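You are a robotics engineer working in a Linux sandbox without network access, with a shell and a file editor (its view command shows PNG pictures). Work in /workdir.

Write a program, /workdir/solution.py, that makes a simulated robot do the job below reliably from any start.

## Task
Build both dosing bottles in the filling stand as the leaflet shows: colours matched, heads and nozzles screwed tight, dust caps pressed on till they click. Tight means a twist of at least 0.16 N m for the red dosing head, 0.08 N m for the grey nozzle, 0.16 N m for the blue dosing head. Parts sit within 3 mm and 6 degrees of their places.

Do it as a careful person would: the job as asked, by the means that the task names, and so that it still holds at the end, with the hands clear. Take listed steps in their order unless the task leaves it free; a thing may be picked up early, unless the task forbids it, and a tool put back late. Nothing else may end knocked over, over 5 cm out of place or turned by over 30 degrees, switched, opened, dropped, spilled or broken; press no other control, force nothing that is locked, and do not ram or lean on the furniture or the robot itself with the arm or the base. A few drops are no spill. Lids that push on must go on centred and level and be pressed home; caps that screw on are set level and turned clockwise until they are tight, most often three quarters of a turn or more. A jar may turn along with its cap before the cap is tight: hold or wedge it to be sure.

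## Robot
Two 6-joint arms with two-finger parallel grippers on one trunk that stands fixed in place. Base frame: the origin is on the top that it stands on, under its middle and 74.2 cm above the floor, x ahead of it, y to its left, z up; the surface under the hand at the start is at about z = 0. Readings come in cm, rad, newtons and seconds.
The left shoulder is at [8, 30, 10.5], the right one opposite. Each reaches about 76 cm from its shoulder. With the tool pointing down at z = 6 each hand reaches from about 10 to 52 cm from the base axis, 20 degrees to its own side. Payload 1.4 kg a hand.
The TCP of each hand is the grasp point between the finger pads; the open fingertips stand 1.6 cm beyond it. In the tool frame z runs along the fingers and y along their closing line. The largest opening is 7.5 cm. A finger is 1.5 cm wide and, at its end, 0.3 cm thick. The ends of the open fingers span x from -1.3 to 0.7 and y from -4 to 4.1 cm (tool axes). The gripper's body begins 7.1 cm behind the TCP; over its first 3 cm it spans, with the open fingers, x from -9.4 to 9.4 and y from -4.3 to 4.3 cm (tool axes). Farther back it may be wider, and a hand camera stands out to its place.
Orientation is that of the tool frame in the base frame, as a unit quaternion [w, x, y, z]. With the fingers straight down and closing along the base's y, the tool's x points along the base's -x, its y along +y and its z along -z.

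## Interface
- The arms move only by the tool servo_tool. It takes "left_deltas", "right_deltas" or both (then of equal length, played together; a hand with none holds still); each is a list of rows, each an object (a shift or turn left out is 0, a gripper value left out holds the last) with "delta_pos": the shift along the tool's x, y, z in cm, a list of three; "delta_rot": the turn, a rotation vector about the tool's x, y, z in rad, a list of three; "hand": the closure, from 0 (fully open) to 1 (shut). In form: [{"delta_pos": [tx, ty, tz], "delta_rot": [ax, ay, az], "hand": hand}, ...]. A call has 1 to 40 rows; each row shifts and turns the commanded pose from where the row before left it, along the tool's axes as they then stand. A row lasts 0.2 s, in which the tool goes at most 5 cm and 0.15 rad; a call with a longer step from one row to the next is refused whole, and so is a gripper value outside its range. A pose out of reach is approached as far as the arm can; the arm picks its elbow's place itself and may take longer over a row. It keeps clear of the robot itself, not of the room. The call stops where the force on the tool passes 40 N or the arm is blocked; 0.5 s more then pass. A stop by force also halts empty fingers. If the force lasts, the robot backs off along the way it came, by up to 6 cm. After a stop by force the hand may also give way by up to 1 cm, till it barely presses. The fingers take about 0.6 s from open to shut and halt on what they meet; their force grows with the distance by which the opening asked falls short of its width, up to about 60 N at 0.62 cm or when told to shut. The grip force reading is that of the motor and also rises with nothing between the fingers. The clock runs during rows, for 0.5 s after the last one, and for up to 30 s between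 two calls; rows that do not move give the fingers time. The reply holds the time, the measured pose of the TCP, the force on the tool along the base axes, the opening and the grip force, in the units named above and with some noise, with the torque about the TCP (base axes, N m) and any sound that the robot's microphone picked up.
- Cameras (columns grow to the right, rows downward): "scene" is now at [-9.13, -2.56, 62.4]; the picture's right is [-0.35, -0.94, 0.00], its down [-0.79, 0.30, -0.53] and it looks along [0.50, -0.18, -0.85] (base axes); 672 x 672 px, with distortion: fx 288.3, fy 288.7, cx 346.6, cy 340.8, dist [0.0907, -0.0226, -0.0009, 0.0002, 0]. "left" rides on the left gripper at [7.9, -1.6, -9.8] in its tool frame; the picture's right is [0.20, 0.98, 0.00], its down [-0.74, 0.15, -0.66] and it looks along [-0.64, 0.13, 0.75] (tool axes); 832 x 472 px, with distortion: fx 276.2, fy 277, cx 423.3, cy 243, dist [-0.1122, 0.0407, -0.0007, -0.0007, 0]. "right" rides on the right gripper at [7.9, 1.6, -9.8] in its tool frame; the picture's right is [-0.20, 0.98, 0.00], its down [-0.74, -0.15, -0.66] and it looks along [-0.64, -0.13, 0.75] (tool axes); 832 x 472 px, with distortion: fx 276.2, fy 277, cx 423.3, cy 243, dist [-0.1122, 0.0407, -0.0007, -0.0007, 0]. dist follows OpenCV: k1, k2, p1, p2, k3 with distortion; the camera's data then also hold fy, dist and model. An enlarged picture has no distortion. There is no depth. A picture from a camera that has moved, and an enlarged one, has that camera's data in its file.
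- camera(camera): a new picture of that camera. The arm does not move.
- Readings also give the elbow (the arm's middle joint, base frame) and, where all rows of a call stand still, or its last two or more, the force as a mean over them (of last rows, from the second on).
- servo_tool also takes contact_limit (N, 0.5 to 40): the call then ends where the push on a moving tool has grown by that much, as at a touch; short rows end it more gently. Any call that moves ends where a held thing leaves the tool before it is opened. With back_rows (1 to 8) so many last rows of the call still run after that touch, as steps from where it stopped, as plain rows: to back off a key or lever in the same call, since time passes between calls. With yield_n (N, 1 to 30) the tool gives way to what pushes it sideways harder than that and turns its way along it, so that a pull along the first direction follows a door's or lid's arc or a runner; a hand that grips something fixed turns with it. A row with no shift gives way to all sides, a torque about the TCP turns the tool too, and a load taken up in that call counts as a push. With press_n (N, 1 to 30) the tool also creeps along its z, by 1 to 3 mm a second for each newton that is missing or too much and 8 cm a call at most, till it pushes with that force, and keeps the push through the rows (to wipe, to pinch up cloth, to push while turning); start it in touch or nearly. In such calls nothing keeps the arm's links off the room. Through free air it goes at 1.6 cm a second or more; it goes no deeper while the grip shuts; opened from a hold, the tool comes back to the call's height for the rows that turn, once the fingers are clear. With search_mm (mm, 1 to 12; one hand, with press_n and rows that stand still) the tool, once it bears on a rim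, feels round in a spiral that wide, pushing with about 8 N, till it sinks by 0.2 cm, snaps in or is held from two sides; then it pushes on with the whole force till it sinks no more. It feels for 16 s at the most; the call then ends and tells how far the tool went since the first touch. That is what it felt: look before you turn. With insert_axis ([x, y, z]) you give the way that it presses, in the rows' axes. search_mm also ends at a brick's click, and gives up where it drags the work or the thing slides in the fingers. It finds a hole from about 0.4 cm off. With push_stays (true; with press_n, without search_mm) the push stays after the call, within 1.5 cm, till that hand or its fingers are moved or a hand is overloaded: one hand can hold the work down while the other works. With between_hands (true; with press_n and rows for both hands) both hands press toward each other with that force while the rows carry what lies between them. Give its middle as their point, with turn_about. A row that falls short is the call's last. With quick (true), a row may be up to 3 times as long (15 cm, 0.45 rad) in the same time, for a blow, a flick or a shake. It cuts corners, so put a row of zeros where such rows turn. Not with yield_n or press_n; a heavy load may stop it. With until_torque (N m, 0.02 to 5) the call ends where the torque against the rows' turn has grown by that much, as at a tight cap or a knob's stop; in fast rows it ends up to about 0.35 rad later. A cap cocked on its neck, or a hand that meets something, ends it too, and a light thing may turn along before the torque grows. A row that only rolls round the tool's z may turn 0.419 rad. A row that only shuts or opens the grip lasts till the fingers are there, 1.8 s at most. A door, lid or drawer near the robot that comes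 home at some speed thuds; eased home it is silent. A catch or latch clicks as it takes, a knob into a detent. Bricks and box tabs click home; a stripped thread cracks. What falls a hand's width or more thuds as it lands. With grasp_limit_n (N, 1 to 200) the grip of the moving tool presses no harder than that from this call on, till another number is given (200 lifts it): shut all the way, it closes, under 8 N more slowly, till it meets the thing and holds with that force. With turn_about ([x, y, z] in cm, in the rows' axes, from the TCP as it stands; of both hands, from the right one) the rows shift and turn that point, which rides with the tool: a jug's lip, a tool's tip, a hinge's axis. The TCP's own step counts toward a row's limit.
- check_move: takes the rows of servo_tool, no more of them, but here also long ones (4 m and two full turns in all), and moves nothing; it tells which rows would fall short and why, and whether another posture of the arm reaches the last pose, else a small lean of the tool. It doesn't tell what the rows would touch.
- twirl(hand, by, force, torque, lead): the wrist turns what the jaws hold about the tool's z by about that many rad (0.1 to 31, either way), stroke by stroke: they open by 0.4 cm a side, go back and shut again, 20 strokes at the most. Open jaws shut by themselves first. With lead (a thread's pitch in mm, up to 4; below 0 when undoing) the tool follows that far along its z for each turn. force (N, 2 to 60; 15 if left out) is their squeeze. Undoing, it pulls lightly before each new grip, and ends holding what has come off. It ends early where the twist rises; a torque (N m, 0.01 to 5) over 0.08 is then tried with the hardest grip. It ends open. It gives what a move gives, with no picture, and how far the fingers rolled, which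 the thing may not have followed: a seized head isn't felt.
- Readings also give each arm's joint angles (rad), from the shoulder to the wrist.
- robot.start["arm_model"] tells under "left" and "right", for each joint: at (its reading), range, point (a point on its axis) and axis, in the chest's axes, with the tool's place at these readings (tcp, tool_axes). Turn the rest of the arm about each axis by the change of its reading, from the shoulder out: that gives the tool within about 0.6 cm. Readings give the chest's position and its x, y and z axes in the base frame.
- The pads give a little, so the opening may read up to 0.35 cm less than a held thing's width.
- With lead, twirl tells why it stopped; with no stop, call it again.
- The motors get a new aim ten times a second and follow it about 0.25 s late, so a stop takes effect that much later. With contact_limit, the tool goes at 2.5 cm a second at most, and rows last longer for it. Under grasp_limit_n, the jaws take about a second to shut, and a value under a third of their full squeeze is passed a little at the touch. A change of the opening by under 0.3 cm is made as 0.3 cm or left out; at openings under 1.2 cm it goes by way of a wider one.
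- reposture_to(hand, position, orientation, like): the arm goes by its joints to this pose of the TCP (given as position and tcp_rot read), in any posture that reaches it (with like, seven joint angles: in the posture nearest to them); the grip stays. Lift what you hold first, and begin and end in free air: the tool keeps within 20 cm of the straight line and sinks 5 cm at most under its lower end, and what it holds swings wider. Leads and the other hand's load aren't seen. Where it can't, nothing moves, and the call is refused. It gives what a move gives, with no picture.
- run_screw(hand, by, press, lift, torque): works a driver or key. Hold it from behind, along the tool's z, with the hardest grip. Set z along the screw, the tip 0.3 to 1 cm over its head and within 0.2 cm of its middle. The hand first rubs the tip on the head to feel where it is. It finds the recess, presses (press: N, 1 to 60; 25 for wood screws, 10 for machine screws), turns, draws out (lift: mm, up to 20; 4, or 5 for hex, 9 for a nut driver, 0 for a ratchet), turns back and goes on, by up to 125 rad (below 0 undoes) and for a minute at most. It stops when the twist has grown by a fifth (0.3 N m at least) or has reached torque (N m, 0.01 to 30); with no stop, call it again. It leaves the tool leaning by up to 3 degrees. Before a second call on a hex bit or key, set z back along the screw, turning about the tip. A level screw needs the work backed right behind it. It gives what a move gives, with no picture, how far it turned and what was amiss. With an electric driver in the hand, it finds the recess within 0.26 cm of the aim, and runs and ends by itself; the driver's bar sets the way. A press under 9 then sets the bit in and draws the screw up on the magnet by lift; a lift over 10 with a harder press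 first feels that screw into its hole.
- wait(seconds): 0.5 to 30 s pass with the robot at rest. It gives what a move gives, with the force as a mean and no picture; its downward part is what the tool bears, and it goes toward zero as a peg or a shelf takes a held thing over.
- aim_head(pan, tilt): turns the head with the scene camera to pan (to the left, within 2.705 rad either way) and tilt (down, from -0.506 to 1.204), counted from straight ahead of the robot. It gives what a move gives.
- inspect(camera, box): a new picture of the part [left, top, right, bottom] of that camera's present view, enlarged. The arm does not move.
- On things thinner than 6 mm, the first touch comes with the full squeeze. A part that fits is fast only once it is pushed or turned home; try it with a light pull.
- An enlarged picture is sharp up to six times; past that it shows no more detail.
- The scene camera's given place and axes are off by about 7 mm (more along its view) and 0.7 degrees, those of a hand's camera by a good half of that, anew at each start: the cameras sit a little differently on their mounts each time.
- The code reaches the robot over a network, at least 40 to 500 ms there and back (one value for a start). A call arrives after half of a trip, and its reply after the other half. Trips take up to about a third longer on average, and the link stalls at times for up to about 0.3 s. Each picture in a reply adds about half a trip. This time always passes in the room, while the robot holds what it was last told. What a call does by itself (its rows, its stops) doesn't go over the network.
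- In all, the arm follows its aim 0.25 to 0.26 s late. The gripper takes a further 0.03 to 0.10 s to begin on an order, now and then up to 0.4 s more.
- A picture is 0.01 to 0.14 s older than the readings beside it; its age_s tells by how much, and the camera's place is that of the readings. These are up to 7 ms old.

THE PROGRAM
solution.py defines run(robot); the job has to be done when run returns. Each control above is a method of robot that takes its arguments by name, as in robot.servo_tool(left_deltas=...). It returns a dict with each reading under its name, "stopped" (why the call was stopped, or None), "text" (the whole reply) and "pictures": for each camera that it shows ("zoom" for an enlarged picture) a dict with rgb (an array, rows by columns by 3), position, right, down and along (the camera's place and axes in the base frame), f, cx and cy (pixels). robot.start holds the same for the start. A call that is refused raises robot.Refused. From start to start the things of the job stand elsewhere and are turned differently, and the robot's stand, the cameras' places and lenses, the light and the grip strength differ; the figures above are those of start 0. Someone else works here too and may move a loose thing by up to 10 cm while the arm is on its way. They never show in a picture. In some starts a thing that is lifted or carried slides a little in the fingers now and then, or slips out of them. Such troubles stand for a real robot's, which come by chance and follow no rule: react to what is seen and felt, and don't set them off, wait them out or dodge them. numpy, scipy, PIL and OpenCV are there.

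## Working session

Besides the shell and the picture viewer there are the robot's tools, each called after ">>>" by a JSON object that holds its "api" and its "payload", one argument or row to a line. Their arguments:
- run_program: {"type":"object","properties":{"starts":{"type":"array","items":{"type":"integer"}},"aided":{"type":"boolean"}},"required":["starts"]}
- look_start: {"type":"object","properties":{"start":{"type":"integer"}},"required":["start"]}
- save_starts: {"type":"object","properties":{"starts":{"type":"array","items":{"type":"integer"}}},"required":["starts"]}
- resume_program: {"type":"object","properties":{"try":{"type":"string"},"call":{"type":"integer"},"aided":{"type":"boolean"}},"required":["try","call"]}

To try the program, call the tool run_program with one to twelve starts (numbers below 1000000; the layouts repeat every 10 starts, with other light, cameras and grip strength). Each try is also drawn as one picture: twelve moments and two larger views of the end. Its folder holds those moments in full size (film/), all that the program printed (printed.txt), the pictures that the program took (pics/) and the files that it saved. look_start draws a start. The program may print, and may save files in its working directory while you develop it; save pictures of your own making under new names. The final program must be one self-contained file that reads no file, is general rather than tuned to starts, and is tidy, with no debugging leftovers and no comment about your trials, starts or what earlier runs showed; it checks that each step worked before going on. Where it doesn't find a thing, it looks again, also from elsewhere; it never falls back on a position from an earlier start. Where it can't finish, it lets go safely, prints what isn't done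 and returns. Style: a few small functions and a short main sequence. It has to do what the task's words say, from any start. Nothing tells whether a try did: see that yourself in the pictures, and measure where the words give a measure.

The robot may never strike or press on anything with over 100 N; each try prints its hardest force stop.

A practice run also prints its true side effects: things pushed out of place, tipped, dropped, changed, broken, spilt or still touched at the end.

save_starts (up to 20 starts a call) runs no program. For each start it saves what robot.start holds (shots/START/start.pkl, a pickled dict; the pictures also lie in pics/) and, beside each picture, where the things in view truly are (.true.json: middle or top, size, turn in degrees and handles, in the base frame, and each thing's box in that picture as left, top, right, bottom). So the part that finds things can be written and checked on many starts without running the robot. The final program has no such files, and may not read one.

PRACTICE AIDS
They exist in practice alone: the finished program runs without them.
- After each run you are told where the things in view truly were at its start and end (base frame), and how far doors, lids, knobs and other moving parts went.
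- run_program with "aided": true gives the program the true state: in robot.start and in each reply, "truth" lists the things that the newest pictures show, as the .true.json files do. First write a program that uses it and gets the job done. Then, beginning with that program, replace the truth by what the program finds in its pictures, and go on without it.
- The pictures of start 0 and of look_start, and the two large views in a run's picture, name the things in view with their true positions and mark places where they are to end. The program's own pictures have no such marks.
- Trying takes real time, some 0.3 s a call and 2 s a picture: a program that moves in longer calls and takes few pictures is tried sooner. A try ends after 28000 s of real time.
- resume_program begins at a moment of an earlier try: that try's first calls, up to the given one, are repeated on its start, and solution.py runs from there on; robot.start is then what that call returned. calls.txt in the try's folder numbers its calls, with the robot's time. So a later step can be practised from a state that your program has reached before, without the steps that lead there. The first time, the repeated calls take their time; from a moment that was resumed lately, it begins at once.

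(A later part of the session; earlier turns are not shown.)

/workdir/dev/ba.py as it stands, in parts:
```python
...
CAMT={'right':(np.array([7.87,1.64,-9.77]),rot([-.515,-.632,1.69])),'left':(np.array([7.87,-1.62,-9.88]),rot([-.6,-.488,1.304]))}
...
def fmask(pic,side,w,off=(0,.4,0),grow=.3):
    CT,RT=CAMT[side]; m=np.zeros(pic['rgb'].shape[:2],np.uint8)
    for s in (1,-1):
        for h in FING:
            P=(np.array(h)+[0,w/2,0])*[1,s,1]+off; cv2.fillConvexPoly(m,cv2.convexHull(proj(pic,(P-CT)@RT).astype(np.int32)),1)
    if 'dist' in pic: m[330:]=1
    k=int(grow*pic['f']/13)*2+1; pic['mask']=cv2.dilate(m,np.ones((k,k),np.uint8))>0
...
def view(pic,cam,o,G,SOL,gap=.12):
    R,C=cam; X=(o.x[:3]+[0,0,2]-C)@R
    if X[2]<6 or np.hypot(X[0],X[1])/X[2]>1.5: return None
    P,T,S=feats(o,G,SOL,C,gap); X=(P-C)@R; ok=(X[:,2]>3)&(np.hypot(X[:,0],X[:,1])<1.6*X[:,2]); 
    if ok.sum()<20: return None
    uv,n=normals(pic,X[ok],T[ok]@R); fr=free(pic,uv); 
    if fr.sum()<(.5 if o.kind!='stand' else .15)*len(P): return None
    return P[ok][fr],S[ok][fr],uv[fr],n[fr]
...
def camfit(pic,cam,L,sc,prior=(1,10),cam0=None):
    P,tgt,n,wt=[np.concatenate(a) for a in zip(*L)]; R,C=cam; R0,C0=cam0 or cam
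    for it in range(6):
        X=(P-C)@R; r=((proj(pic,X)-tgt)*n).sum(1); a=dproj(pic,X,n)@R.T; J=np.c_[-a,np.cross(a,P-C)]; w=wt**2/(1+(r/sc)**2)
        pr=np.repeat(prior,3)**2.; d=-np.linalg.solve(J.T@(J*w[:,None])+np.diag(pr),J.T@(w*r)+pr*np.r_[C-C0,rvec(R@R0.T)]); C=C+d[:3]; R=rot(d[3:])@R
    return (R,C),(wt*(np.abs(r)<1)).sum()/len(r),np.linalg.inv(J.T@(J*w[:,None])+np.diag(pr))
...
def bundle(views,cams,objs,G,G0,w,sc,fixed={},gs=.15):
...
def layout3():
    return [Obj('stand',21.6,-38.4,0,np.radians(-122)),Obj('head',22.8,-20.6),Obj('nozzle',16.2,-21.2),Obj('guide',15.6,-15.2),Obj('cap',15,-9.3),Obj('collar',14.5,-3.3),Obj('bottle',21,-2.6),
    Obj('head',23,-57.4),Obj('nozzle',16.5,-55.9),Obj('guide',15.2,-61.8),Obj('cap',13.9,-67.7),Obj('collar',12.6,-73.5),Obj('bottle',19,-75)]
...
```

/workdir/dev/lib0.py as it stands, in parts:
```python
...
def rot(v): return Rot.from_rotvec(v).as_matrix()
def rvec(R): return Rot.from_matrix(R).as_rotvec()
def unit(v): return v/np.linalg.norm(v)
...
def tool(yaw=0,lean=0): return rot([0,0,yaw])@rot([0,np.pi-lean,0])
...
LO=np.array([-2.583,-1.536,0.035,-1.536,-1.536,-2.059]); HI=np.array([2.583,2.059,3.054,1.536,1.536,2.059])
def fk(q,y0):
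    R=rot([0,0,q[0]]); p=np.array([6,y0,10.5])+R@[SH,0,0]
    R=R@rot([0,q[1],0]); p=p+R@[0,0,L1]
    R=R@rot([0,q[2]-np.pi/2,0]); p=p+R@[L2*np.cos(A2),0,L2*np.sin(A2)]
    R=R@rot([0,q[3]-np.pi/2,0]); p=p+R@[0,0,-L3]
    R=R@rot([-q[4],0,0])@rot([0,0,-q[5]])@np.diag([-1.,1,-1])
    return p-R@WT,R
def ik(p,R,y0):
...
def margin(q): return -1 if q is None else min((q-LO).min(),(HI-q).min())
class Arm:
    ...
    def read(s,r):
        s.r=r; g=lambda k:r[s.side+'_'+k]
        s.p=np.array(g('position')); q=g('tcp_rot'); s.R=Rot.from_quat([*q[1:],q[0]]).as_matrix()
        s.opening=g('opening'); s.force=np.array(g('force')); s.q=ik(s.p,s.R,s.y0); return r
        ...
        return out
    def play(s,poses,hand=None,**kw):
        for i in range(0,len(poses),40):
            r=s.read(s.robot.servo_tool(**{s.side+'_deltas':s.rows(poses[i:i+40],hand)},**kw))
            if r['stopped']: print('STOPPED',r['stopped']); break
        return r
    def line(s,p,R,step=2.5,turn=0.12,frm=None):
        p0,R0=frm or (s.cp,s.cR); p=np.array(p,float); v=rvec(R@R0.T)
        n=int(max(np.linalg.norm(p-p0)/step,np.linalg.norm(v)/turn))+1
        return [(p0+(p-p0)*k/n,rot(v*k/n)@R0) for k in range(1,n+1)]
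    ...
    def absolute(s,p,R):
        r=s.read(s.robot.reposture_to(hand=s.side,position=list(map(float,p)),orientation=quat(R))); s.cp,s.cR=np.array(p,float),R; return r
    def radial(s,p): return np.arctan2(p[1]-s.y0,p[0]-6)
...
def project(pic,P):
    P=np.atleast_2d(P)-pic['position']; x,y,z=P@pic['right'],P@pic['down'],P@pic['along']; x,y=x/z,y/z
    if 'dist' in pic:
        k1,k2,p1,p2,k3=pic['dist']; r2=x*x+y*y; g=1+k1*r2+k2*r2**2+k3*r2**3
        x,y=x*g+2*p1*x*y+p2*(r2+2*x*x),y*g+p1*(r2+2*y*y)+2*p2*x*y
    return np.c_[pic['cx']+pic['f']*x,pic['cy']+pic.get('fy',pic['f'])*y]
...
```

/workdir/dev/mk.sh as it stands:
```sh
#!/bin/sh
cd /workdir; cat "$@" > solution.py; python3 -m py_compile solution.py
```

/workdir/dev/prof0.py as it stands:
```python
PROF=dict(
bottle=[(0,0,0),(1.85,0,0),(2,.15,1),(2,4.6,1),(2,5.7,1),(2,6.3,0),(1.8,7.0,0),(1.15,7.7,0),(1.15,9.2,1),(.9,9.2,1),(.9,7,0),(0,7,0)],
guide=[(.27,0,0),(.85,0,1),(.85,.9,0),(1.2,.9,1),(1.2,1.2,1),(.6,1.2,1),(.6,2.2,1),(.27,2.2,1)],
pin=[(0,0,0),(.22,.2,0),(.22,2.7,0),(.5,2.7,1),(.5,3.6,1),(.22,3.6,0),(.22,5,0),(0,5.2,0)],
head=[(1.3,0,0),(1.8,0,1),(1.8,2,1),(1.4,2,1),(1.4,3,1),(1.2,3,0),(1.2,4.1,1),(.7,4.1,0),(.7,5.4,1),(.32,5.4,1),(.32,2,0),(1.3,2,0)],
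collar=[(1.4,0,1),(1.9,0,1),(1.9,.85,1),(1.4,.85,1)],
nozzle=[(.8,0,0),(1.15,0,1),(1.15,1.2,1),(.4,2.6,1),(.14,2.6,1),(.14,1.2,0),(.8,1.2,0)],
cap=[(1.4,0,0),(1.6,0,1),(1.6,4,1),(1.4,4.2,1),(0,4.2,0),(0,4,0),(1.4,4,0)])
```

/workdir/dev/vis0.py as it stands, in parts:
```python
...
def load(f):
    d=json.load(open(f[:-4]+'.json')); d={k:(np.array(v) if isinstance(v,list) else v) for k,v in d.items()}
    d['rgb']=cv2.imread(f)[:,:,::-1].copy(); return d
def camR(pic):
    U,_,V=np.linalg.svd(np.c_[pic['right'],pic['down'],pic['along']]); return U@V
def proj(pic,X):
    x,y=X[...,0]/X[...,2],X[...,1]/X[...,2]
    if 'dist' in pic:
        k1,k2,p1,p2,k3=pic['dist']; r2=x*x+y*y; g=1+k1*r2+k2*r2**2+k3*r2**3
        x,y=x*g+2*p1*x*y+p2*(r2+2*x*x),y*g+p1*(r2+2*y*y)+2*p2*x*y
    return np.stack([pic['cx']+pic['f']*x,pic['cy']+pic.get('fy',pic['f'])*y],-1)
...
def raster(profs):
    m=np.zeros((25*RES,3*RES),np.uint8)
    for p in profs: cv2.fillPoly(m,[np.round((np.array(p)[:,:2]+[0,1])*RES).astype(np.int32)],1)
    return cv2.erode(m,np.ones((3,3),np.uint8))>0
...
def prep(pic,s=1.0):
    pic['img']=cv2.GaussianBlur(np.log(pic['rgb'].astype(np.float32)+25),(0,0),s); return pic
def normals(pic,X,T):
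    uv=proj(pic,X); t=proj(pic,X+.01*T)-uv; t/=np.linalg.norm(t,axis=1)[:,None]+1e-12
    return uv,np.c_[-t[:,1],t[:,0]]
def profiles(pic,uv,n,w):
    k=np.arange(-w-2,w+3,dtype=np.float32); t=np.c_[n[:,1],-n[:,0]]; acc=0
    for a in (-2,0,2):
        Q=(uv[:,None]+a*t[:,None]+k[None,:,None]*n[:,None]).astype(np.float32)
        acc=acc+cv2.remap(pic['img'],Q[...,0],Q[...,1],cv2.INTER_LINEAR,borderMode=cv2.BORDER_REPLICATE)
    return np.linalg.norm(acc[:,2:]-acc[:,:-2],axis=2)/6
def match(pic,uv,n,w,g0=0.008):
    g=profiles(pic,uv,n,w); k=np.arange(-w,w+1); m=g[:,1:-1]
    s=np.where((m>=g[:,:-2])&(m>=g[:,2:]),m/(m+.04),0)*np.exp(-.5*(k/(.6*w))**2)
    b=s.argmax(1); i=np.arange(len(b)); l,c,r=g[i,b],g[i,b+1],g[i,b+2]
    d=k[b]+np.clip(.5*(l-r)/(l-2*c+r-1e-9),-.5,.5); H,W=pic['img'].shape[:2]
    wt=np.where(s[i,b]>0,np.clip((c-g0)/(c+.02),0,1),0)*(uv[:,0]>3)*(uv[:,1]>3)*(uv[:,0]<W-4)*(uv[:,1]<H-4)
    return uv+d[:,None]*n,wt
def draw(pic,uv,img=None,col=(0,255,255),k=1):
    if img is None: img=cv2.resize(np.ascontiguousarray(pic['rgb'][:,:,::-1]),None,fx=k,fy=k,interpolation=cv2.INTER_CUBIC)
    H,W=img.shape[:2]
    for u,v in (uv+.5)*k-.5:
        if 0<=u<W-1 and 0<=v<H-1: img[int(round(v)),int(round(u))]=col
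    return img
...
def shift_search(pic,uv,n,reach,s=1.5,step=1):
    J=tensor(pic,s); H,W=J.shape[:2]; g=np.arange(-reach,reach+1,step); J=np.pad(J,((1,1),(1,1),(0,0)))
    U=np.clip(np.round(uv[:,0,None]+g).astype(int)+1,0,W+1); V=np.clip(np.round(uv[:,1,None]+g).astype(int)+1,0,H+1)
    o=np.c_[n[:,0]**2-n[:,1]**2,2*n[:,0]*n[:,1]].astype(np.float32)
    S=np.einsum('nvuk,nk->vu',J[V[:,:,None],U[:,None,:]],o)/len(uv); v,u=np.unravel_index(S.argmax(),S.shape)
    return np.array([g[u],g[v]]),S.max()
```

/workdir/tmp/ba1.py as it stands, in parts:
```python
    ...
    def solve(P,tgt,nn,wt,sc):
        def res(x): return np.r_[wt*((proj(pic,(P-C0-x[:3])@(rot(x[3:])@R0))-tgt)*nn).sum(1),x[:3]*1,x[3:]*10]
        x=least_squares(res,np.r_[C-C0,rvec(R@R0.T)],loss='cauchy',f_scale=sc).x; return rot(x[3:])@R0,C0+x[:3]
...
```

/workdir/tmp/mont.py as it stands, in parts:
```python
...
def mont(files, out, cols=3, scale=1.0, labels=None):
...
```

```bash
cd /workdir; cat > tmp/ba4.py <<'EOF'
exec(open('dev/ba.py').read()+open('dev/prof0.py').read())
res=pickle.load(open('tmp/ba3.pkl','rb'))
G={k:np.array(v,float) for k,v in PROF.items()}; G['stand']=np.array([10,3.6,5.6,2.1,.7,1.8,-2.45,-3.35,.7,2.1]); G0={k:v.copy() for k,v in G.items()}
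objs=layout3(); cams=[]; views=[]; names=[]
for f,(cam,q,cov) in res.items():
    if '004_start3' in f and f[-13:-10] in('089','095'): pass
    if q<.3: print('skip',f,q); continue
    pic=prep(load(f),.7); fmask(pic,'right',7.5,(0,.2,0),.5); cams.append(cam); names.append(f); views.append((pic,len(cams)-1,range(len(objs))))
    fz=f[:-13]+'%03d_zoom.png'%(int(f[-13:-10])+1)
    if glob.glob(fz):
        pic=prep(load(fz),1.); fmask(pic,'right',7.5,(0,.2,0),.5); views.append((pic,len(cams)-1,range(len(objs))))
for w,sc in ((4,1),(4,1),(3,.7),(3,.5),(2,.4),(2,.3),(2,.3)):
    print(bundle(views,cams,objs,G,G0,w,sc))
for k in G: print(k,np.round(G[k][:,:2] if k!='stand' else G[k],3).tolist())
for o in objs: print(o.kind,o.x-o.x0)
pickle.dump((G,[o.__dict__ for o in objs],dict(zip(names,cams))),open('tmp/ba4.pkl','wb'))
SOL={k:raster([G[k]]) for k in PROF}; ims=[]
for pic,ci,_ in views:
    if 'dist' in pic: continue
    img=draw(pic,np.zeros((0,2)))
    for o in objs:
        v=view(pic,cams[ci],o,G,SOL,.1)
        if v: img=draw(pic,v[2],img)
    ims.append(img[30:440,220:612])
mont([ims[i] for i in (0,1,3,5,9,11,12,13)],'tmp/a.png',4,1)
EOF
time python3 tmp/ba4.py
```

```text
skip runs/006_start3/pics/065_right.png 0
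skip runs/006_start13/pics/066_right.png 0
0.7499821185921687
0.5342786311975489
0.45472151040506936
0.42466333508302545
0.3871527016116918
0.37706418334795067
0.3719418644841351
bottle [[0.0, 0.0], [1.85, 0.0], [1.923, 0.061], [1.924, 4.672], [1.924, 5.955], [1.924, 6.283], [1.685, 6.911], [1.145, 7.614], [1.145, 9.101], [0.841, 9.101], [0.841, 7.0], [0.0, 7.0]]
guide [[0.261, 0.0], [0.814, 0.0], [0.814, 0.934], [1.214, 0.934], [1.214, 1.226], [0.675, 1.226], [0.675, 2.039], [0.261, 2.038]]
pin [[0.0, 0.0], [0.22, 0.2], [0.22, 2.7], [0.5, 2.7], [0.5, 3.6], [0.22, 3.6], [0.22, 5.0], [0.0, 5.2]]
head [[1.3, 0.0], [1.759, 0.0], [1.759, 1.69], [1.382, 1.69], [1.382, 2.734], [1.261, 2.734], [1.261, 3.787], [0.704, 3.787], [0.704, 5.271], [0.289, 5.272], [0.289, 2.0], [1.3, 2.0]]
collar [[1.432, 0.0], [1.984, -0.0], [1.984, 0.698], [1.432, 0.698]]
nozzle [[0.8, 0.0], [1.116, 0.0], [1.116, 1.026], [0.395, 2.467], [0.123, 2.467], [0.123, 1.2], [0.8, 1.2]]
cap [[1.4, -0.0], [1.575, -0.0], [1.575, 3.942], [1.388, 4.161], [0.0, 4.161], [0.0, 4.0], [1.4, 4.0]]
stand [9.934, 3.563, 5.578, 2.056, 0.855, 1.803, -2.45, -3.353, 0.737, 2.214]
stand [-0.023  0.031 -0.03   0.001]
head [0.001 0.047 0.016 0.   ]
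nozzle [0.014 0.015 0.011 0.   ]
guide [ 0.023 -0.017  0.001  0.   ]
cap [ 0.021  0.03  -0.006  0.   ]
collar [-0.037 -0.019  0.008  0.   ]
bottle [ 0.006 -0.037 -0.01   0.   ]
head [-0.015 -0.013  0.015  0.   ]
nozzle [ 0.014 -0.028  0.003  0.   ]
guide [-0.003 -0.007  0.002  0.   ]
cap [-0.034  0.02  -0.022  0.   ]
collar [ 0.01  -0.013  0.006  0.   ]
bottle [ 0.023 -0.009  0.007  0.   ]
real	0m14.333s
user	0m13.846s
sys	0m0.664s
```

View /workdir/tmp/a.png

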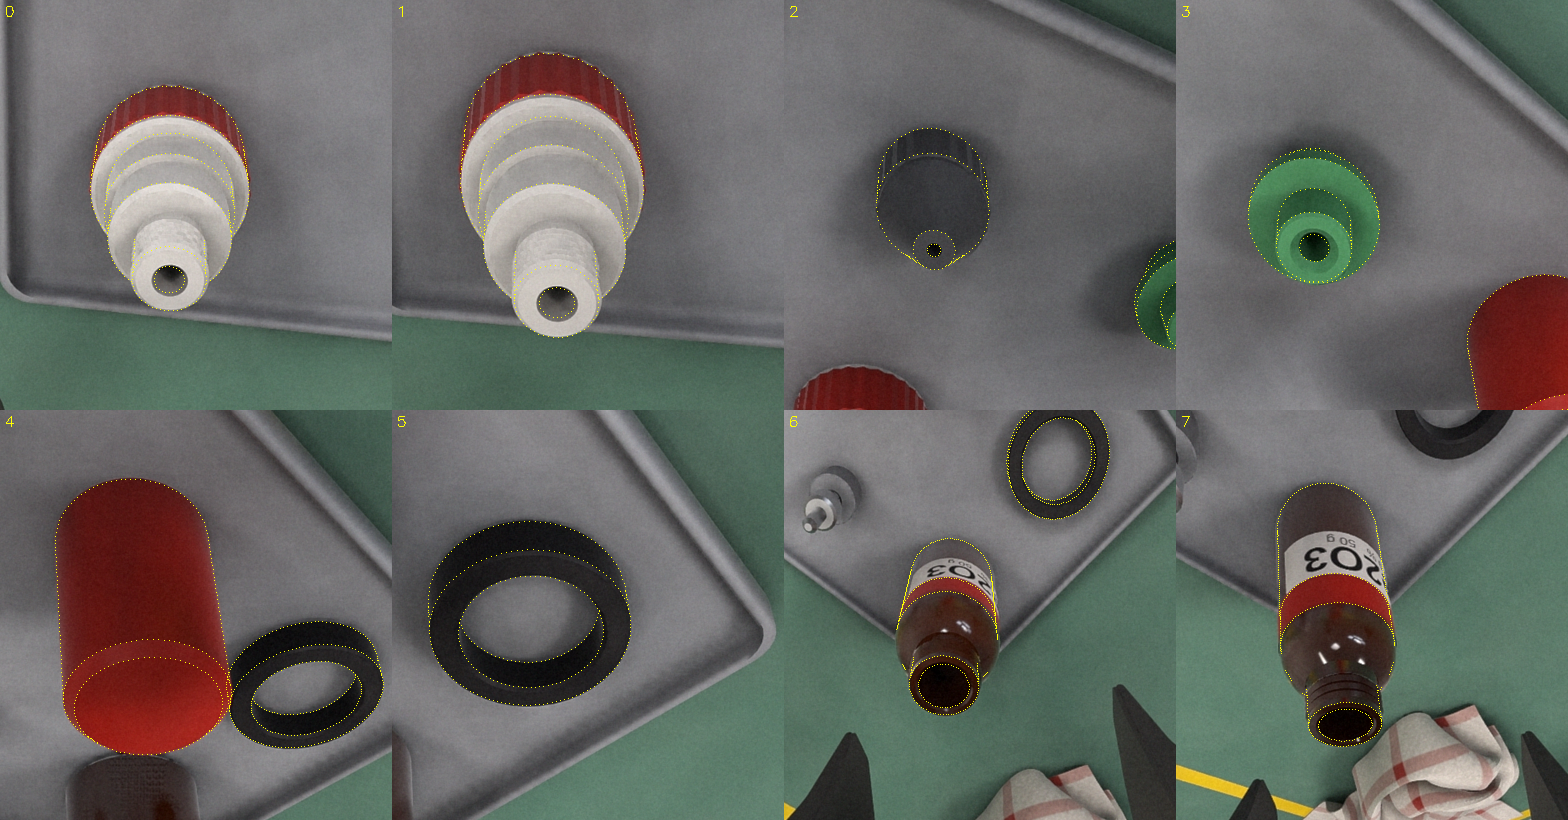

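```bash
cd /workdir; cat > tmp/em.py <<'EOF'
exec(open('dev/ba.py').read())
G,objs,cams=pickle.load(open('tmp/ba4.pkl','rb')); res=pickle.load(open('tmp/ba3.pkl','rb'))
CT,RT=CAMT['right']
def jac(q):
    p,R=fk(q,-30); J=[]
    for e in np.eye(6):
        p1,R1=fk(q+1e-5*e,-30); J.append(np.r_[p1-p,rvec(R1@R.T)]/1e-5)
    return np.array(J).T
def skew(v): return np.array([[0,-v[2],v[1]],[v[2],0,-v[0]],[-v[1],v[0],0]])
for run in ('006_start3','006_start13'):
    log=pickle.load(open(f'runs/{run}/e3.pkl','rb')); fs=sorted(glob.glob(f'runs/{run}/pics/*_right.png'))[1:]; D=[]
    for f,l in zip(fs,log):
        if f not in cams or res[f][1]<.42: continue
        R,C=cams[f]; R0=camR(l['pic']); C0=l['pic']['position']; Rt=R0@RT.T; p=C0-Rt@CT; q=ik(p,Rt,-30)
        e=np.r_[(C-R@RT.T@CT)-p,rvec(R@R0.T)]; cov=res[f][2]; A=np.eye(6); A[:3,3:]=-skew(p-C); cov=A@cov@A.T*4+np.diag([.02]*3+[.0008]*3)**2
        D.append((q,e,cov,jac(q),Rt,p,q-l['qc']))
    def feats(d,terms):
        q,e,cov,J,Rt,p,lag=d; F=[]
        if 'off' in terms: F.append(J)
        if 'tool' in terms: F.append(np.block([[Rt,0*Rt],[0*Rt,Rt]]))
        if 'base' in terms: F.append(np.block([[np.eye(3),-skew(p-[6,-30,0])],[np.zeros((3,3)),np.eye(3)]]))
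        if 'gain' in terms: F.append(J*(q-[0,0,1.8,1.3,0,0]))
        if 'back' in terms: F.append(J*np.clip((lag-[0,0,.007,-.003,0,0])/[.006,.01,.015,.01,.008,.008],-1,1))
        if 'grav' in terms: F.append(J[:,1:5]*(J[2,1:5]-np.cross(J[3:,1:5].T,Rt@[4,0,12])[:,2])/20)
        if 'cyc' in terms: F+= [J[:,[0,5]]*np.sin(q[[0,5]]),J[:,[0,5]]*np.cos(q[[0,5]])]
        return np.hstack(F)
    for terms in (['off'],['off','tool'],['off','tool','base'],['off','tool','base','back'],['off','tool','gain'],['off','tool','back','gain'],['off','tool','base','back','grav'],['off','tool','base','back','gain'],['off','tool','base','back','gain','grav'],['off','tool','base','back','gain','grav','cyc']):
        Ls=[np.linalg.cholesky(np.linalg.inv(d[2])).T for d in D]; w=np.ones(len(D))
        for it in range(5):
            A=np.vstack([k*L@feats(d,terms) for k,L,d in zip(w,Ls,D)]); b=np.concatenate([k*L@d[1] for k,L,d in zip(w,Ls,D)])
            sig=np.concatenate([dict(off=[.05]*6,tool=[.5]*3+[.05]*3,base=[.5]*3+[.02]*3,gain=[.03]*6,back=[.01]*6,grav=[.03]*4,cyc=[.02]*4)[t] for t in ('off','tool','base','gain','back','grav','cyc') if t in terms])
            x=np.linalg.solve(A.T@A+np.diag(4/sig**2),A.T@b); r=np.array([d[1]-feats(d,terms)@x for d in D]); m=np.array([np.linalg.norm(L@k) for L,k in zip(Ls,r)]); w=1/np.sqrt(1+(m/np.median(m)/2)**2)
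        print(run,len(D),terms,'chi %.1f'%np.median(m),'pos',np.median(np.abs(r[:,:3]),0)*1.5,'deg',np.degrees(np.median(np.abs(r[:,3:]),0))*1.5)
        if terms in (['off','tool','base','back'],['off','tool','base','back','gain','grav']): print(x)
EOF
time python3 tmp/em.py
```

```text
006_start3 47 ['off'] chi 20.2 pos [0.528 0.483 0.114] deg [0.401 0.853 0.287]
006_start3 47 ['off', 'tool'] chi 19.8 pos [0.468 0.574 0.083] deg [0.46  0.681 0.338]
006_start3 47 ['off', 'tool', 'base'] chi 4.8 pos [0.045 0.072 0.04 ] deg [0.276 0.195 0.317]
006_start3 47 ['off', 'tool', 'base', 'back'] chi 2.7 pos [0.058 0.045 0.042] deg [0.165 0.201 0.12 ]
[-0.004  0.01  -0.007 -0.028 -0.023  0.02  -0.194  0.021 -0.261  0.001 -0.006  0.019 -0.728 -0.305 -0.466 -0.002 -0.013 -0.001  0.003  0.     0.     0.001  0.002  0.001]
006_start3 47 ['off', 'tool', 'gain'] chi 14.1 pos [0.345 0.258 0.112] deg [0.305 0.582 1.007]
006_start3 47 ['off', 'tool', 'back', 'gain'] chi 14.2 pos [0.295 0.243 0.123] deg [0.291 0.554 1.067]
006_start3 47 ['off', 'tool', 'base', 'back', 'grav'] chi 2.4 pos [0.064 0.035 0.041] deg [0.107 0.255 0.116]
006_start3 47 ['off', 'tool', 'base', 'back', 'gain'] chi 2.3 pos [0.06  0.032 0.047] deg [0.142 0.229 0.088]
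006_start3 47 ['off', 'tool', 'base', 'back', 'gain', 'grav'] chi 2.3 pos [0.065 0.029 0.039] deg [0.113 0.24  0.088]
[-0.005  0.008 -0.006 -0.033 -0.024  0.019 -0.203  0.016  0.165  0.001 -0.004  0.019 -0.76  -0.312  0.049 -0.003 -0.012 -0.001 -0.001  0.008 -0.     0.001 -0.008 -0.001  0.003  0.     0.     0.001
  0.002  0.001 -0.    -0.004 -0.024 -0.008]
006_start3 47 ['off', 'tool', 'base', 'back', 'gain', 'grav', 'cyc'] chi 2.3 pos [0.063 0.03  0.04 ] deg [0.117 0.235 0.095]
006_start13 47 ['off'] chi 21.5 pos [0.617 0.626 0.134] deg [0.469 0.699 0.347]
006_start13 47 ['off', 'tool'] chi 19.8 pos [0.515 0.596 0.104] deg [0.516 0.617 0.342]
006_start13 47 ['off', 'tool', 'base'] chi 5.0 pos [0.047 0.067 0.039] deg [0.253 0.222 0.314]
006_start13 47 ['off', 'tool', 'base', 'back'] chi 2.7 pos [0.05  0.046 0.035] deg [0.212 0.275 0.11 ]
[-0.004  0.01  -0.005 -0.029 -0.022  0.025  0.016  0.412 -0.551  0.002  0.006  0.007 -0.755 -0.309 -0.446 -0.002 -0.014 -0.001  0.004 -0.     0.     0.001  0.002  0.001]
006_start13 47 ['off', 'tool', 'gain'] chi 14.5 pos [0.333 0.282 0.103] deg [0.394 0.565 1.023]
006_start13 47 ['off', 'tool', 'back', 'gain'] chi 13.8 pos [0.317 0.279 0.113] deg [0.44  0.56  0.956]
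006_start13 47 ['off', 'tool', 'base', 'back', 'grav'] chi 2.4 pos [0.054 0.036 0.039] deg [0.146 0.258 0.098]
006_start13 47 ['off', 'tool', 'base', 'back', 'gain'] chi 2.2 pos [0.062 0.04  0.045] deg [0.165 0.249 0.062]
006_start13 47 ['off', 'tool', 'base', 'back', 'gain', 'grav'] chi 2.2 pos [0.051 0.039 0.036] deg [0.161 0.269 0.066]
[-0.005  0.005 -0.005 -0.035 -0.023  0.025  0.01   0.407 -0.127  0.002  0.007  0.007 -0.781 -0.317  0.096 -0.003 -0.013 -0.001 -0.001  0.006 -0.001  0.002 -0.01  -0.002  0.003  0.     0.     0.001
  0.002  0.001 -0.001 -0.005 -0.024 -0.003]
006_start13 47 ['off', 'tool', 'base', 'back', 'gain', 'grav', 'cyc'] chi 2.2 pos [0.052 0.039 0.035] deg [0.163 0.265 0.074]
real	0m0.596s
user	0m0.768s
sys	0m0.032s
```

```bash
cd /workdir
cat > tmp/fing.py <<'EOF'
exec(open('dev/ba.py').read())
from scipy.optimize import least_squares
V0=np.array([(.55,.2,1.5),(.67,.67,-1.45),(.85,2.2,-5.3),(.45,0,1.56),(-.62,0,1.55),(-1.89,0,.107),(-3.3,0,-1.4)])
SEG=[(0,1,.08,.85),(1,2,.12,.6),(3,4,.15,.85),(4,5,.1,.9),(5,6,.1,.9)]
def pts(V,w):
    P=[];T=[]
    for s in (1,-1):
        U=(V+[0,w/2,0])*[1,s,1]
        for i,j,a,b in SEG: P.append(U[i]+(U[j]-U[i])*np.linspace(a,b,14)[:,None]); T.append(np.tile(unit(U[j]-U[i]),(14,1)))
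    return np.vstack(P),np.vstack(T)
def fit(pic,side,V,w=7.5,ws=(6,4,3,2,2),useR=True):
    CT,RT=CAMT[side]; P,T=pts(V,w); cam=(RT,CT); uv,n=normals(pic,(P-CT)@RT,T@RT); zf=pic['f']/276
    sh,sc=shift_search(pic,uv,n,int(16*zf),1.5); cam,_,_=camfit(pic,cam,[(P,uv+sh,n,np.ones(len(P)))],3,(10,3000))
    for k in ws:
        R,C=cam; uv,n=normals(pic,(P-C)@R,T@R); tgt,wt=match(pic,uv,n,int(k*zf**.6)); cam,q,_=camfit(pic,cam,[(P,tgt,n,wt)],k/4,(1,150 if useR else 3000),(RT,CT))
    return cam,q,tgt,n,wt
D=[]
for f,side,w in (('007','right',7.51),('009','left',7.51),('014','right',5.0),('016','left',5.0)):
    D.append((prep(load(f'runs/005_start1/pics/{f}_zoom.png')),side,w))
V=V0.copy(); free_=np.ones(V.shape,bool); free_[3:,1]=False; free_[4]=False
for it in range(4):
    F=[fit(p,s,V,w) for p,s,w in D]
    def res(x):
        U=V0.copy(); U[free_]+=x[:free_.sum()]; r=[x[:free_.sum()]*3]
        for (p,s,w),(cam,q,tgt,n,wt) in zip(D,F):
            y=x[free_.sum():][6*(s=='left'):][:6]; CT,RT=CAMT[s]; r+=[wt*((proj(p,(pts(U,w)[0]-CT-y[:3])@(rot(y[3:])@RT))-tgt)*n).sum(1),y[3:]*100]
        return np.concatenate(r)
    r=least_squares(res,np.zeros(free_.sum()+12),loss='soft_l1',f_scale=.5); V=V0.copy(); V[free_]+=r.x[:free_.sum()]; print(np.median(np.abs(r.fun)),r.x[-12:],[f[1] for f in F])
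print(V.round(3).tolist())
O={'left':[],'right':[]}
for s in range(20):
    st=pickle.load(open(f'shots/{s}/start.pkl','rb'))
    for side in O:
        (R,C),q,*_=fit(prep(st['pictures'][side],.7),side,V); CT,RT=CAMT[side]; tcp=RT@R.T@(-C)+CT; O[side].append(np.r_[tcp,np.degrees(rvec(R@RT.T)),q])
        if s in (3,13): print(s,side,O[side][-1])
for side in O: print(side,np.mean(O[side],0),np.std(O[side],0),np.min(O[side],0)[-1])
EOF
python3 tmp/fing.py
cat > tmp/em2.py <<'EOF'
exec(open('dev/ba.py').read())
from scipy.optimize import least_squares
G,objs,cams=pickle.load(open('tmp/ba4.pkl','rb')); res=pickle.load(open('tmp/ba3.pkl','rb')); CT,RT=CAMT['right']
def true(x,q,sg):
    p,R=fk(q+x[:6]+x[18:24]*sg,-30); p=p+R@x[6:9]; R=R@rot(x[9:12]); B=rot(x[15:18]); o=np.array([6,-30,0]); return B@(p-o)+o+x[12:15],B@R
run='006_start3'; log=pickle.load(open(f'runs/{run}/e3.pkl','rb')); fs=sorted(glob.glob(f'runs/{run}/pics/*_right.png'))[1:]; D=[]
for f,l in zip(fs,log):
    if f not in cams or res[f][1]<.42: continue
    R,C=cams[f]; Rt=camR(l['pic'])@RT.T; q=ik(l['pic']['position']-Rt@CT,Rt,-30); D.append((q,np.clip((q-l['qc']-[0,0,.007,-.003,0,0])/[.006,.01,.015,.01,.008,.008],-1,1),C-R@RT.T@CT,R@RT.T))
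def r(x):
    o=[x/np.array([.05]*6+[.5]*3+[.05]*3+[.7]*3+[.02]*3+[.005]*6)]
    for q,sg,p,R in D: p1,R1=true(x,q,sg); o+=[(p1-p)/.05,rvec(R1@R.T)/.003]
    return np.concatenate(o)
s=least_squares(r,np.zeros(24),loss='soft_l1'); print(s.x.round(4).tolist(),np.median(np.abs(s.fun)))
for o in objs: print(o['kind'],o['x'])
EOF
python3 tmp/em2.py
```

```text
0.28343758911105327 [ 0.145 -0.387  0.076  0.007 -0.008 -0.008 -0.514  1.021  0.373  0.024  0.008  0.033] [np.float32(0.7290941), np.float32(0.3607605), np.float32(0.6941371), np.float32(0.40337706)]
0.21255114145002432 [ 0.032 -0.394 -0.033  0.006  0.007 -0.007 -0.304  0.443  0.061 -0.011 -0.01   0.001] [np.float32(0.7548828), np.float32(0.3450219), np.float32(0.7971414), np.float32(0.3470726)]
0.25138234424650036 [ 0.187 -0.421  0.187  0.007  0.01  -0.011 -0.105  0.74   0.325  0.004 -0.012  0.016] [np.float32(0.51271796), np.float32(0.34313), np.float32(0.57111585), np.float32(0.34503064)]
0.16175007759644766 [-0.018 -0.381 -0.071  0.008 -0.001 -0.008 -0.498  1.01   0.308  0.017  0.001  0.043] [np.float32(0.77570516), np.float32(0.45570624), np.float32(0.8185789), np.float32(0.4965621)]
[[0.409, 0.204, 1.961], [0.385, 0.76, -1.196], [0.316, 1.888, -3.755], [0.335, 0.0, 1.51], [-0.62, 0.0, 1.55], [-1.949, 0.0, 0.066], [-2.935, 0.0, -1.355]]
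3 left [ 0.06   0.083 -0.295 -0.167  0.113  0.017  0.763]
3 right [ 0.371  0.069 -0.107  0.119  0.203  0.151  0.868]
13 left [-0.273  0.343  0.564 -0.148  0.064 -0.091  0.778]
13 right [ 0.158 -0.325  0.15   0.161  0.398 -0.196  0.88 ]
left [-0.051 -0.104  0.105 -0.182  0.103 -0.012  0.724] [0.319 0.232 0.375 0.21  0.11  0.174 0.151] 0.33254143595695496
right [ 0.111  0.019  0.163  0.088  0.236 -0.021  0.837] [0.269 0.243 0.319 0.158 0.132 0.122 0.123] 0.518484354019165
[-0.0043, 0.0108, -0.0001, -0.0332, -0.0246, 0.02, -0.208, 0.0314, -0.1885, 0.0028, -0.0054, 0.0183, -0.7157, -0.3276, -0.2429, -0.0026, -0.0141, -0.0007, 0.0032, 0.0004, 0.0006, 0.0008, 0.0022, 0.0011] 0.5469962404538853
stand [ 21.577 -38.369  -0.03   -2.128]
head [ 22.801 -20.553   0.416   0.   ]
nozzle [ 16.214 -21.185   0.411   0.   ]
guide [ 15.623 -15.217   0.401   0.   ]
cap [15.021 -9.27   0.394  0.   ]
collar [14.463 -3.319  0.408  0.   ]
bottle [21.006 -2.637  0.39   0.   ]
head [ 22.985 -57.413   0.415   0.   ]
nozzle [ 16.514 -55.928   0.403   0.   ]
guide [ 15.197 -61.807   0.402   0.   ]
cap [ 13.866 -67.68    0.378   0.   ]
collar [ 12.61  -73.513   0.406   0.   ]
bottle [ 19.023 -75.009   0.407   0.   ]
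```

```bash
cd /workdir; sed -i "s/for f,side,w in (.*/for f,side,w in (('007','right',7.51),('014','right',5.0)):/; s/free_\[4\]=False/free_[4]=False; free_[0,2]=False; free_[3,2]=False;free_[2,2]=False/; s/r=\[x\[:free_.sum()\]\*3\]/r=[x[:free_.sum()]*6]/" tmp/fing.py; cat >> tmp/fing.py <<'EOF'
ims=[]
for p,s,w in D:
    (R,C),*_=fit(p,s,V,w); ims.append(draw(p,np.vstack([proj(p,(pts(V,w)[0]-C)@R)+d for d in ((0,0),(1,0),(0,1),(1,1))])-.5)[60:400,100:832])
mont(ims,'tmp/a.png',2,1)
EOF
python3 tmp/fing.py
```

```text
0.13327058085390053 [ 0.051 -0.408 -0.003  0.006 -0.001 -0.008  0.     0.     0.     0.     0.     0.   ] [np.float32(0.7290941), np.float32(0.6941371)]
0.14271894962225345 [ 0.05  -0.396 -0.005  0.006 -0.001 -0.007  0.     0.     0.     0.     0.     0.   ] [np.float32(0.8424656), np.float32(0.88433355)]
0.14296278152275183 [ 0.05  -0.394 -0.005  0.006 -0.001 -0.007  0.     0.     0.     0.     0.     0.   ] [np.float32(0.89704674), np.float32(0.8658311)]
0.13773382398718464 [ 0.049 -0.394 -0.005  0.006 -0.001 -0.007  0.     0.     0.     0.     0.     0.   ] [np.float32(0.89708626), np.float32(0.8658043)]
[[0.499, 0.282, 1.5], [0.492, 0.755, -1.199], [0.547, 2.407, -5.3], [0.452, 0.0, 1.56], [-0.62, 0.0, 1.55], [-1.886, 0.0, 0.128], [-2.901, 0.0, -1.464]]
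3 left [-0.013  0.084 -0.333 -0.201  0.155 -0.004  0.783]
3 right [ 0.288  0.075 -0.157  0.036  0.054  0.13   0.862]
13 left [-0.351  0.342  0.52  -0.125  0.07  -0.119  0.79 ]
13 right [ 0.072 -0.324  0.118  0.106  0.431 -0.2    0.915]
left [-0.116 -0.101  0.043 -0.155  0.083 -0.042  0.744] [0.315 0.229 0.359 0.191 0.123 0.145 0.152] 0.36605411767959595
right [ 0.049  0.016  0.096  0.046  0.175 -0.033  0.867] [0.287 0.24  0.343 0.171 0.159 0.123 0.092] 0.5953758358955383
```

View /workdir/tmp/a.png

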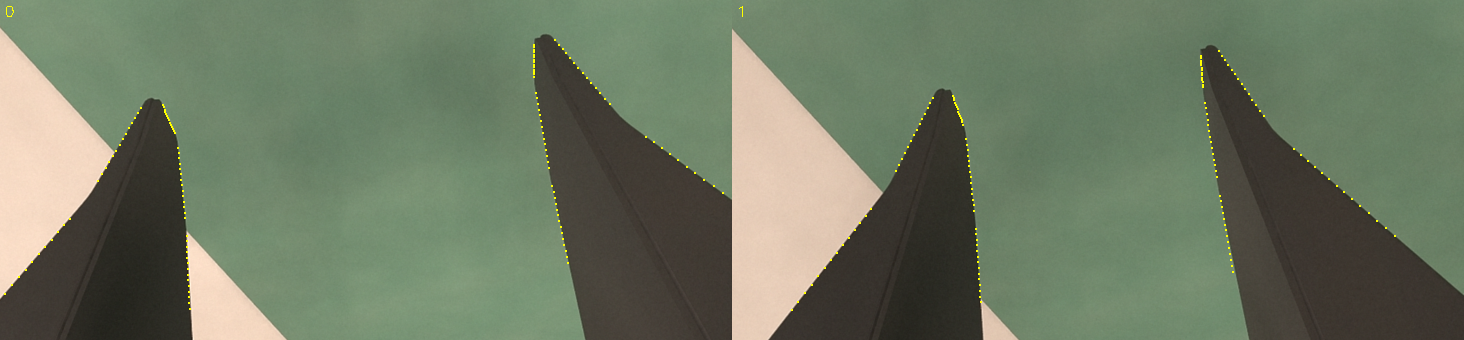

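```bash
cd /workdir
cat > dev/lib1.py <<'EOF'
TH3=np.array([-0.0043,0.0108,-0.0001,-0.0332,-0.0246,0.02,-0.208,0.0314,-0.1885,0.0028,-0.0054,0.0183,-0.7157,-0.3276,-0.2429,-0.0026,-0.0141,-0.0007,0.0032,0.0004,0.0006,0.0008,0.0022,0.0011]); TIP3=np.array([.288,.075,-.157])
MID=np.array([0,0,.007,-.003,0,0]); DEAD=np.array([.008,.014,.021,.015,.012,.012])
def jac(q,y0):
    p,R=fk(q,y0); J=[]
    for e in np.eye(6):
        p1,R1=fk(q+1e-5*e,y0); J.append(np.r_[p1-p,rvec(R1@R.T)]/1e-5)
    return np.array(J).T
class Cal(Arm):
    x=TH3; tip=TIP3
    def true(s,q,sg=0):
        x=s.x; p,R=fk(q+x[:6]+x[18:24]*sg,s.y0); p=p+R@x[6:9]; R=R@rot(x[9:12]); p=p+R@s.tip; B=rot(x[15:18]); o=np.array([6,s.y0,0]); return B@(p-o)+o+x[12:15],B@R
    def solve(s,p,R):
        x=s.x; B=rot(x[15:18]); o=np.array([6,s.y0,0]); p=B.T@(p-o-x[12:15])+o; R=B.T@R; p=p-R@s.tip; R=R@rot(-x[9:12]); q=ik(p-R@x[6:9],R,s.y0)
        return None if q is None else q-x[:6]
    @property
    def c(s): return ik(s.cp,s.cR,s.y0)
    def now(s): return s.true(s.q,np.clip((s.q-s.c-MID)/DEAD*1.3,-1,1))
    def send(s,cs,hand=None,**kw):
        cs=[np.clip(c,LO+.002,HI-.002) for c in cs]; r=s.play([fk(c,s.y0) for c in cs],hand,**kw)
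        for k in r:
            if k.startswith(('sound','heard')) or not (k.startswith(('left','right','chest','head','truth','pictures')) or k in('t','text','stopped')): print('   !!',k,r[k])
        return r
    def glide(s,qs,hand=None,rest=2,extra=0,**kw):
        prev=s.q; cs=[]; sg=np.zeros(6)
        for q in qs:
            d=q-prev; mv=np.abs(d)>.001; sg=np.where(mv,np.sign(d),sg); prev=np.where(mv,q,prev); cs.append(q-MID+(DEAD+s.x[18:24])*sg+extra)
        return s.send(cs+[cs[-1]]*rest,hand,**kw)
    def straight(s,p,R,step=1.5,**kw):
        L=s.line(p,R,step,.1,s.now()); qs=[s.solve(*k) for k in L]; assert min(map(margin,qs))>-.01,('limit',p,qs[-1]); return s.glide(qs,**kw)
    def swing(s,p,R,**kw):
        q=s.solve(p,R); assert margin(q)>-.01,('limit',p,q); n=int(max(np.abs(q-s.q).max(),np.linalg.norm(rvec(R@s.now()[1].T))*.8)/.08)+2
        return s.glide([s.q+(q-s.q)*k/n for k in range(1,n+1)],**kw)
    def settle(s,p,R,tol=.05,n=5):
        for i in range(n):
            e=p-s.now()[0]
            if np.hypot(*e[:2])<tol and abs(e[2])<.12: break
            J=jac(s.q,s.y0); js=[3,4] if abs(e[2])<.12 else [2,3,4]; dq=np.zeros(6); dq[js]=np.linalg.solve(J[:len(js),js],e[:len(js)])
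            c=s.c; mv=np.abs(dq)>.0008; c[mv]=(s.q+dq-MID+DEAD*.9*np.sign(dq))[mv]; s.send([c]*2)
        s.tell('settled %d'%i,p,R)
    def tell(s,tag,p=None,R=None):
        p1,R1=s.now(); print('%6.1f'%s.r['t'],tag,p1,'' if p is None else 'err %s %s'%(p1-p,np.degrees(rvec(R1@R.T)).round(1)),'F',s.force,'M',s.r[s.side+'_moment'],'w',s.opening,s.r[s.side+'_finger_force'],'lag',s.q-s.c)
        LOG.append((s.q,s.c,s.force,s.r[s.side+'_moment'],s.r.get(s.side+'_mean force'))); pickle.dump(LOG,open('log.pkl','wb'))
    def grip(s,w,n=4,**kw): return s.send([s.c]*n,1-w/7.5,**kw)
LOG=[]
SHORT={'iron oxide bottle':'bottle','cobalt oxide bottle':'bottle','pin guide':'guide','dosing pin':'pin','hanger collar':'collar','red dosing head':'head','blue dosing head':'head','grey nozzle':'nozzle','red dust cap':'cap','blue dust cap':'cap','filling stand':'stand'}
def snap(robot,a,P=None,half=70):
    if P is None: r=robot.inspect(camera=a.side,box=[270,150,570,320])
    else:
        u,v=project(a.base_pic,P)[0]; r=robot.inspect(camera=a.side,box=[int(u-half*1.76),int(v-half),int(u+half*1.76),int(v+half)])
    for t in r.get('truth',[]):
        if t['name'] in SHORT and np.hypot(*(np.array(t['centre'][:2])-(a.now()[0][:2] if P is None else P[:2])))<(3 if t['name']!='filling stand' else 8): print('       T',SHORT[t['name']],t['centre'],'yaw',t.get('yaw'),'tilt',t.get('tilt'),t.get('foot_top_z'))
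def pick(robot,a,xy,z,w,force,lean=.18,yaw=None,up=13):
    R=tool(a.radial(xy) if yaw is None else yaw,lean); p=np.array([*xy,z])
    a.swing(np.array([*xy,13.]),R,hand=1-min(7.5,w+2)/7.5); a.straight(p+[0,0,2.5],R); snap(robot,a); a.straight(p,R,.6); a.tell('at part',p,R); a.settle(p,R,.08)
    a.grip(0,7,grasp_limit_n=force); a.tell('gripped',p,R); a.straight(p+[0,0,2.5],R,.6); a.straight(np.array([*xy,up]),R); a.tell('lifted'); snap(robot,a)
def put(robot,a,xy,z0,z1,up,lean=.18,yaw=None):
    R=tool(a.radial(xy) if yaw is None else yaw,lean); p=np.array([*xy,z0])
    a.swing(np.array([*xy,up]),R); a.straight(p,R,.6); a.tell('over',p,R); a.settle(p,R); snap(robot,a)
    p=np.array([*xy,z1]); a.straight(p,R,.3); a.tell('down',p,R); snap(robot,a); return p,R
RED=np.array([21.577,-38.369])+rot([0,0,-2.128])[:2,:2]@[-5.58,0]
EOF
cat > dev/e4.py <<'EOF'
def run(robot):
    a=Cal(robot,'right'); b=Arm(robot,'left')
    a.absolute(np.array([26,-26,15.]),tool(0,0.1))
    b.absolute(np.array([32,10,14.]),tool(-np.pi/2-.15,.8)); b.base_pic=b.pic(); side=lambda z=11:snap(robot,b_,np.array([*RED,z]),40)
    class B: side='left'; base_pic=b.base_pic
    b_=B()
    pick(robot,a,(21.006,-2.637),5.5,4,25)
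    p,R=put(robot,a,RED,8.4,5.7,13); a.grip(6); a.straight(p+[0,0,8],R); snap(robot,a); side(7)
    pick(robot,a,(15.623,-15.217),3.35,1.35,20)
    p,R=put(robot,a,RED,13.5,11.8,15); side(); a.grip(3); a.straight(p+[0,0,3],R); snap(robot,a); side()
EOF
dev/mk.sh dev/lib0.py dev/lib1.py dev/e4.py
```

```text
(no output)
```

>>> {"api": "run_program", "payload": {
  "starts": [3],
  "aided": true
}}

```text
start 3: the program crashed; ended at 3 s after 4 calls; force stops 0; side effects: none; picture: runs/007_start3/film.png
truly, at the start (base frame, cm): filling stand middle [21.6, -38.4, 1.4], turned -122.0 degrees; iron oxide bottle middle [21.0, -2.6, 5.0], turned -84.0 degrees; pin guide middle [15.6, -15.2, 1.5], turned -84.0 degrees; dosing pin middle [21.8, -8.6, 3.0], turned -84.0 degrees; hanger collar middle [14.5, -3.3, 0.8], turned -84.0 degrees; cobalt oxide bottle middle [19.0, -75.0, 5.0], turned -103.0 degrees; pin guide middle [15.2, -61.8, 1.5], turned -103.0 degrees; dosing pin middle [20.5, -69.2, 3.0], turned -103.0 degrees; hanger collar middle [12.6, -73.5, 0.8], turned -103.0 degrees; red dosing head middle [22.8, -20.6, 3.1], turned 96.0 degrees; grey nozzle middle [16.2, -21.2, 1.7], turned 96.0 degrees; red dust cap middle [15.0, -9.3, 2.5], turned 96.0 degrees; blue dosing head middle [23.0, -57.4, 3.1], turned 77.0 degrees; grey nozzle middle [16.5, -55.9, 1.7], turned 77.0 degrees; blue dust cap middle [13.9, -67.7, 2.5], turned 77.0 degrees; dosing bottle leaflet middle [44.6, -28.7, 13.3], turned -90.0 degrees
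truly, at the end (base frame, cm): filling stand middle [21.6, -38.4, 1.4], turned -122.0 degrees; iron oxide bottle middle [21.0, -2.6, 5.0], turned -84.0 degrees; pin guide middle [15.6, -15.2, 1.5], turned -84.0 degrees; dosing pin middle [21.8, -8.6, 3.0], turned -84.0 degrees; hanger collar middle [14.5, -3.3, 0.8], turned -84.0 degrees; cobalt oxide bottle middle [19.0, -75.0, 5.0], turned -103.0 degrees; pin guide middle [15.2, -61.8, 1.5], turned -103.0 degrees; dosing pin middle [20.5, -69.2, 3.0], turned -103.0 degrees; red dosing head middle [22.8, -20.6, 3.1], turned 96.0 degrees; grey nozzle middle [16.2, -21.2, 1.7], turned 96.0 degrees; red dust cap middle [15.0, -9.3, 2.5], turned 96.0 degrees; blue dosing head middle [23.0, -57.4, 3.1], turned 77.0 degrees; grey nozzle middle [16.5, -55.9, 1.7], turned 77.0 degrees; blue dust cap middle [13.9, -67.7, 2.5], turned 77.0 degrees; towel middle [32.5, 18.2, 1.7], its own corners [[28.6, 10.9, 0.1], [24.9, 20.5, 0.1], [29.6, 32.8, 0.1], [45.9, 15.1, 0.1]], 34% lying open; dosing bottle leaflet middle [44.6, -28.7, 13.3], turned -90.0 degrees
Traceback (most recent call last):
  File "solution.py", line 146, in run
    pick(robot,a,(21.006,-2.637),5.5,4,25)
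    ~~~~^^^^^^^^^^^^^^^^^^^^^^^^^^^^^^^^^^
  File "solution.py", line 133, in pick
    a.swing(np.array([*xy,13.]),R,hand=1-min(7.5,w+2)/7.5); a.straight(p+[0,0,2.5],R); snap(robot,a); a.straight(p,R,.6); a.tell('at part',p,R); a.settle(p,R,.08)
    ~~~~~~~^^^^^^^^^^^^^^^^^^^^^^^^^^^^^^^^^^^^^^^^^^^^^^^
  File "solution.py", line 111, in swing
    return s.glide([s.q+(q-s.q)*k/n for k in range(1,n+1)],**kw)
           ~~~~~~~^^^^^^^^^^^^^^^^^^^^^^^^^^^^^^^^^^^^^^^^^^^^^^
  File "solution.py", line 106, in glide
    return s.send(cs+[cs[-1]]*rest,hand,**kw)
           ~~~~~~^^^^^^^^^^^^^^^^^^^^^^^^^^^^
  File "solution.py", line 98, in send
    cs=[np.clip(c,LO+.002,HI-.002) for c in cs]; r=s.play([fk(c,s.y0) for c in cs],hand,**kw)
                                                   ~~~~~~^^^^^^^^^^^^^^^^^^^^^^^^^^^^^^^^^^^^
  File "solution.py", line 50, in play
    r=s.read(s.robot.servo_tool(**{s.side+'_deltas':s.rows(poses[i:i+40],hand)},**kw))
             ~~~~~~~~~~~~~~~~~~^^^^^^^^^^^^^^^^^^^^^^^^^^^^^^^^^^^^^^^^^^^^^^^^^^^^^^
Refused: row 1 steps farther than a row can; nothing moved
```

```bash
cd /workdir; python3 - <<'EOF'
s=open('dev/lib0.py').read()
s=s.replace("""    def play(s,poses,hand=None,**kw):
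""","""    def play(s,poses,hand=None,**kw):
        poses=[k for a,b in zip([(s.cp,s.cR)]+poses,poses) for k in s.line(*b,4.8,.145,a)]
""")
open('dev/lib0.py','w').write(s)
EOF
dev/mk.sh dev/lib0.py dev/lib1.py dev/e4.py
```

```text
(no output)
```

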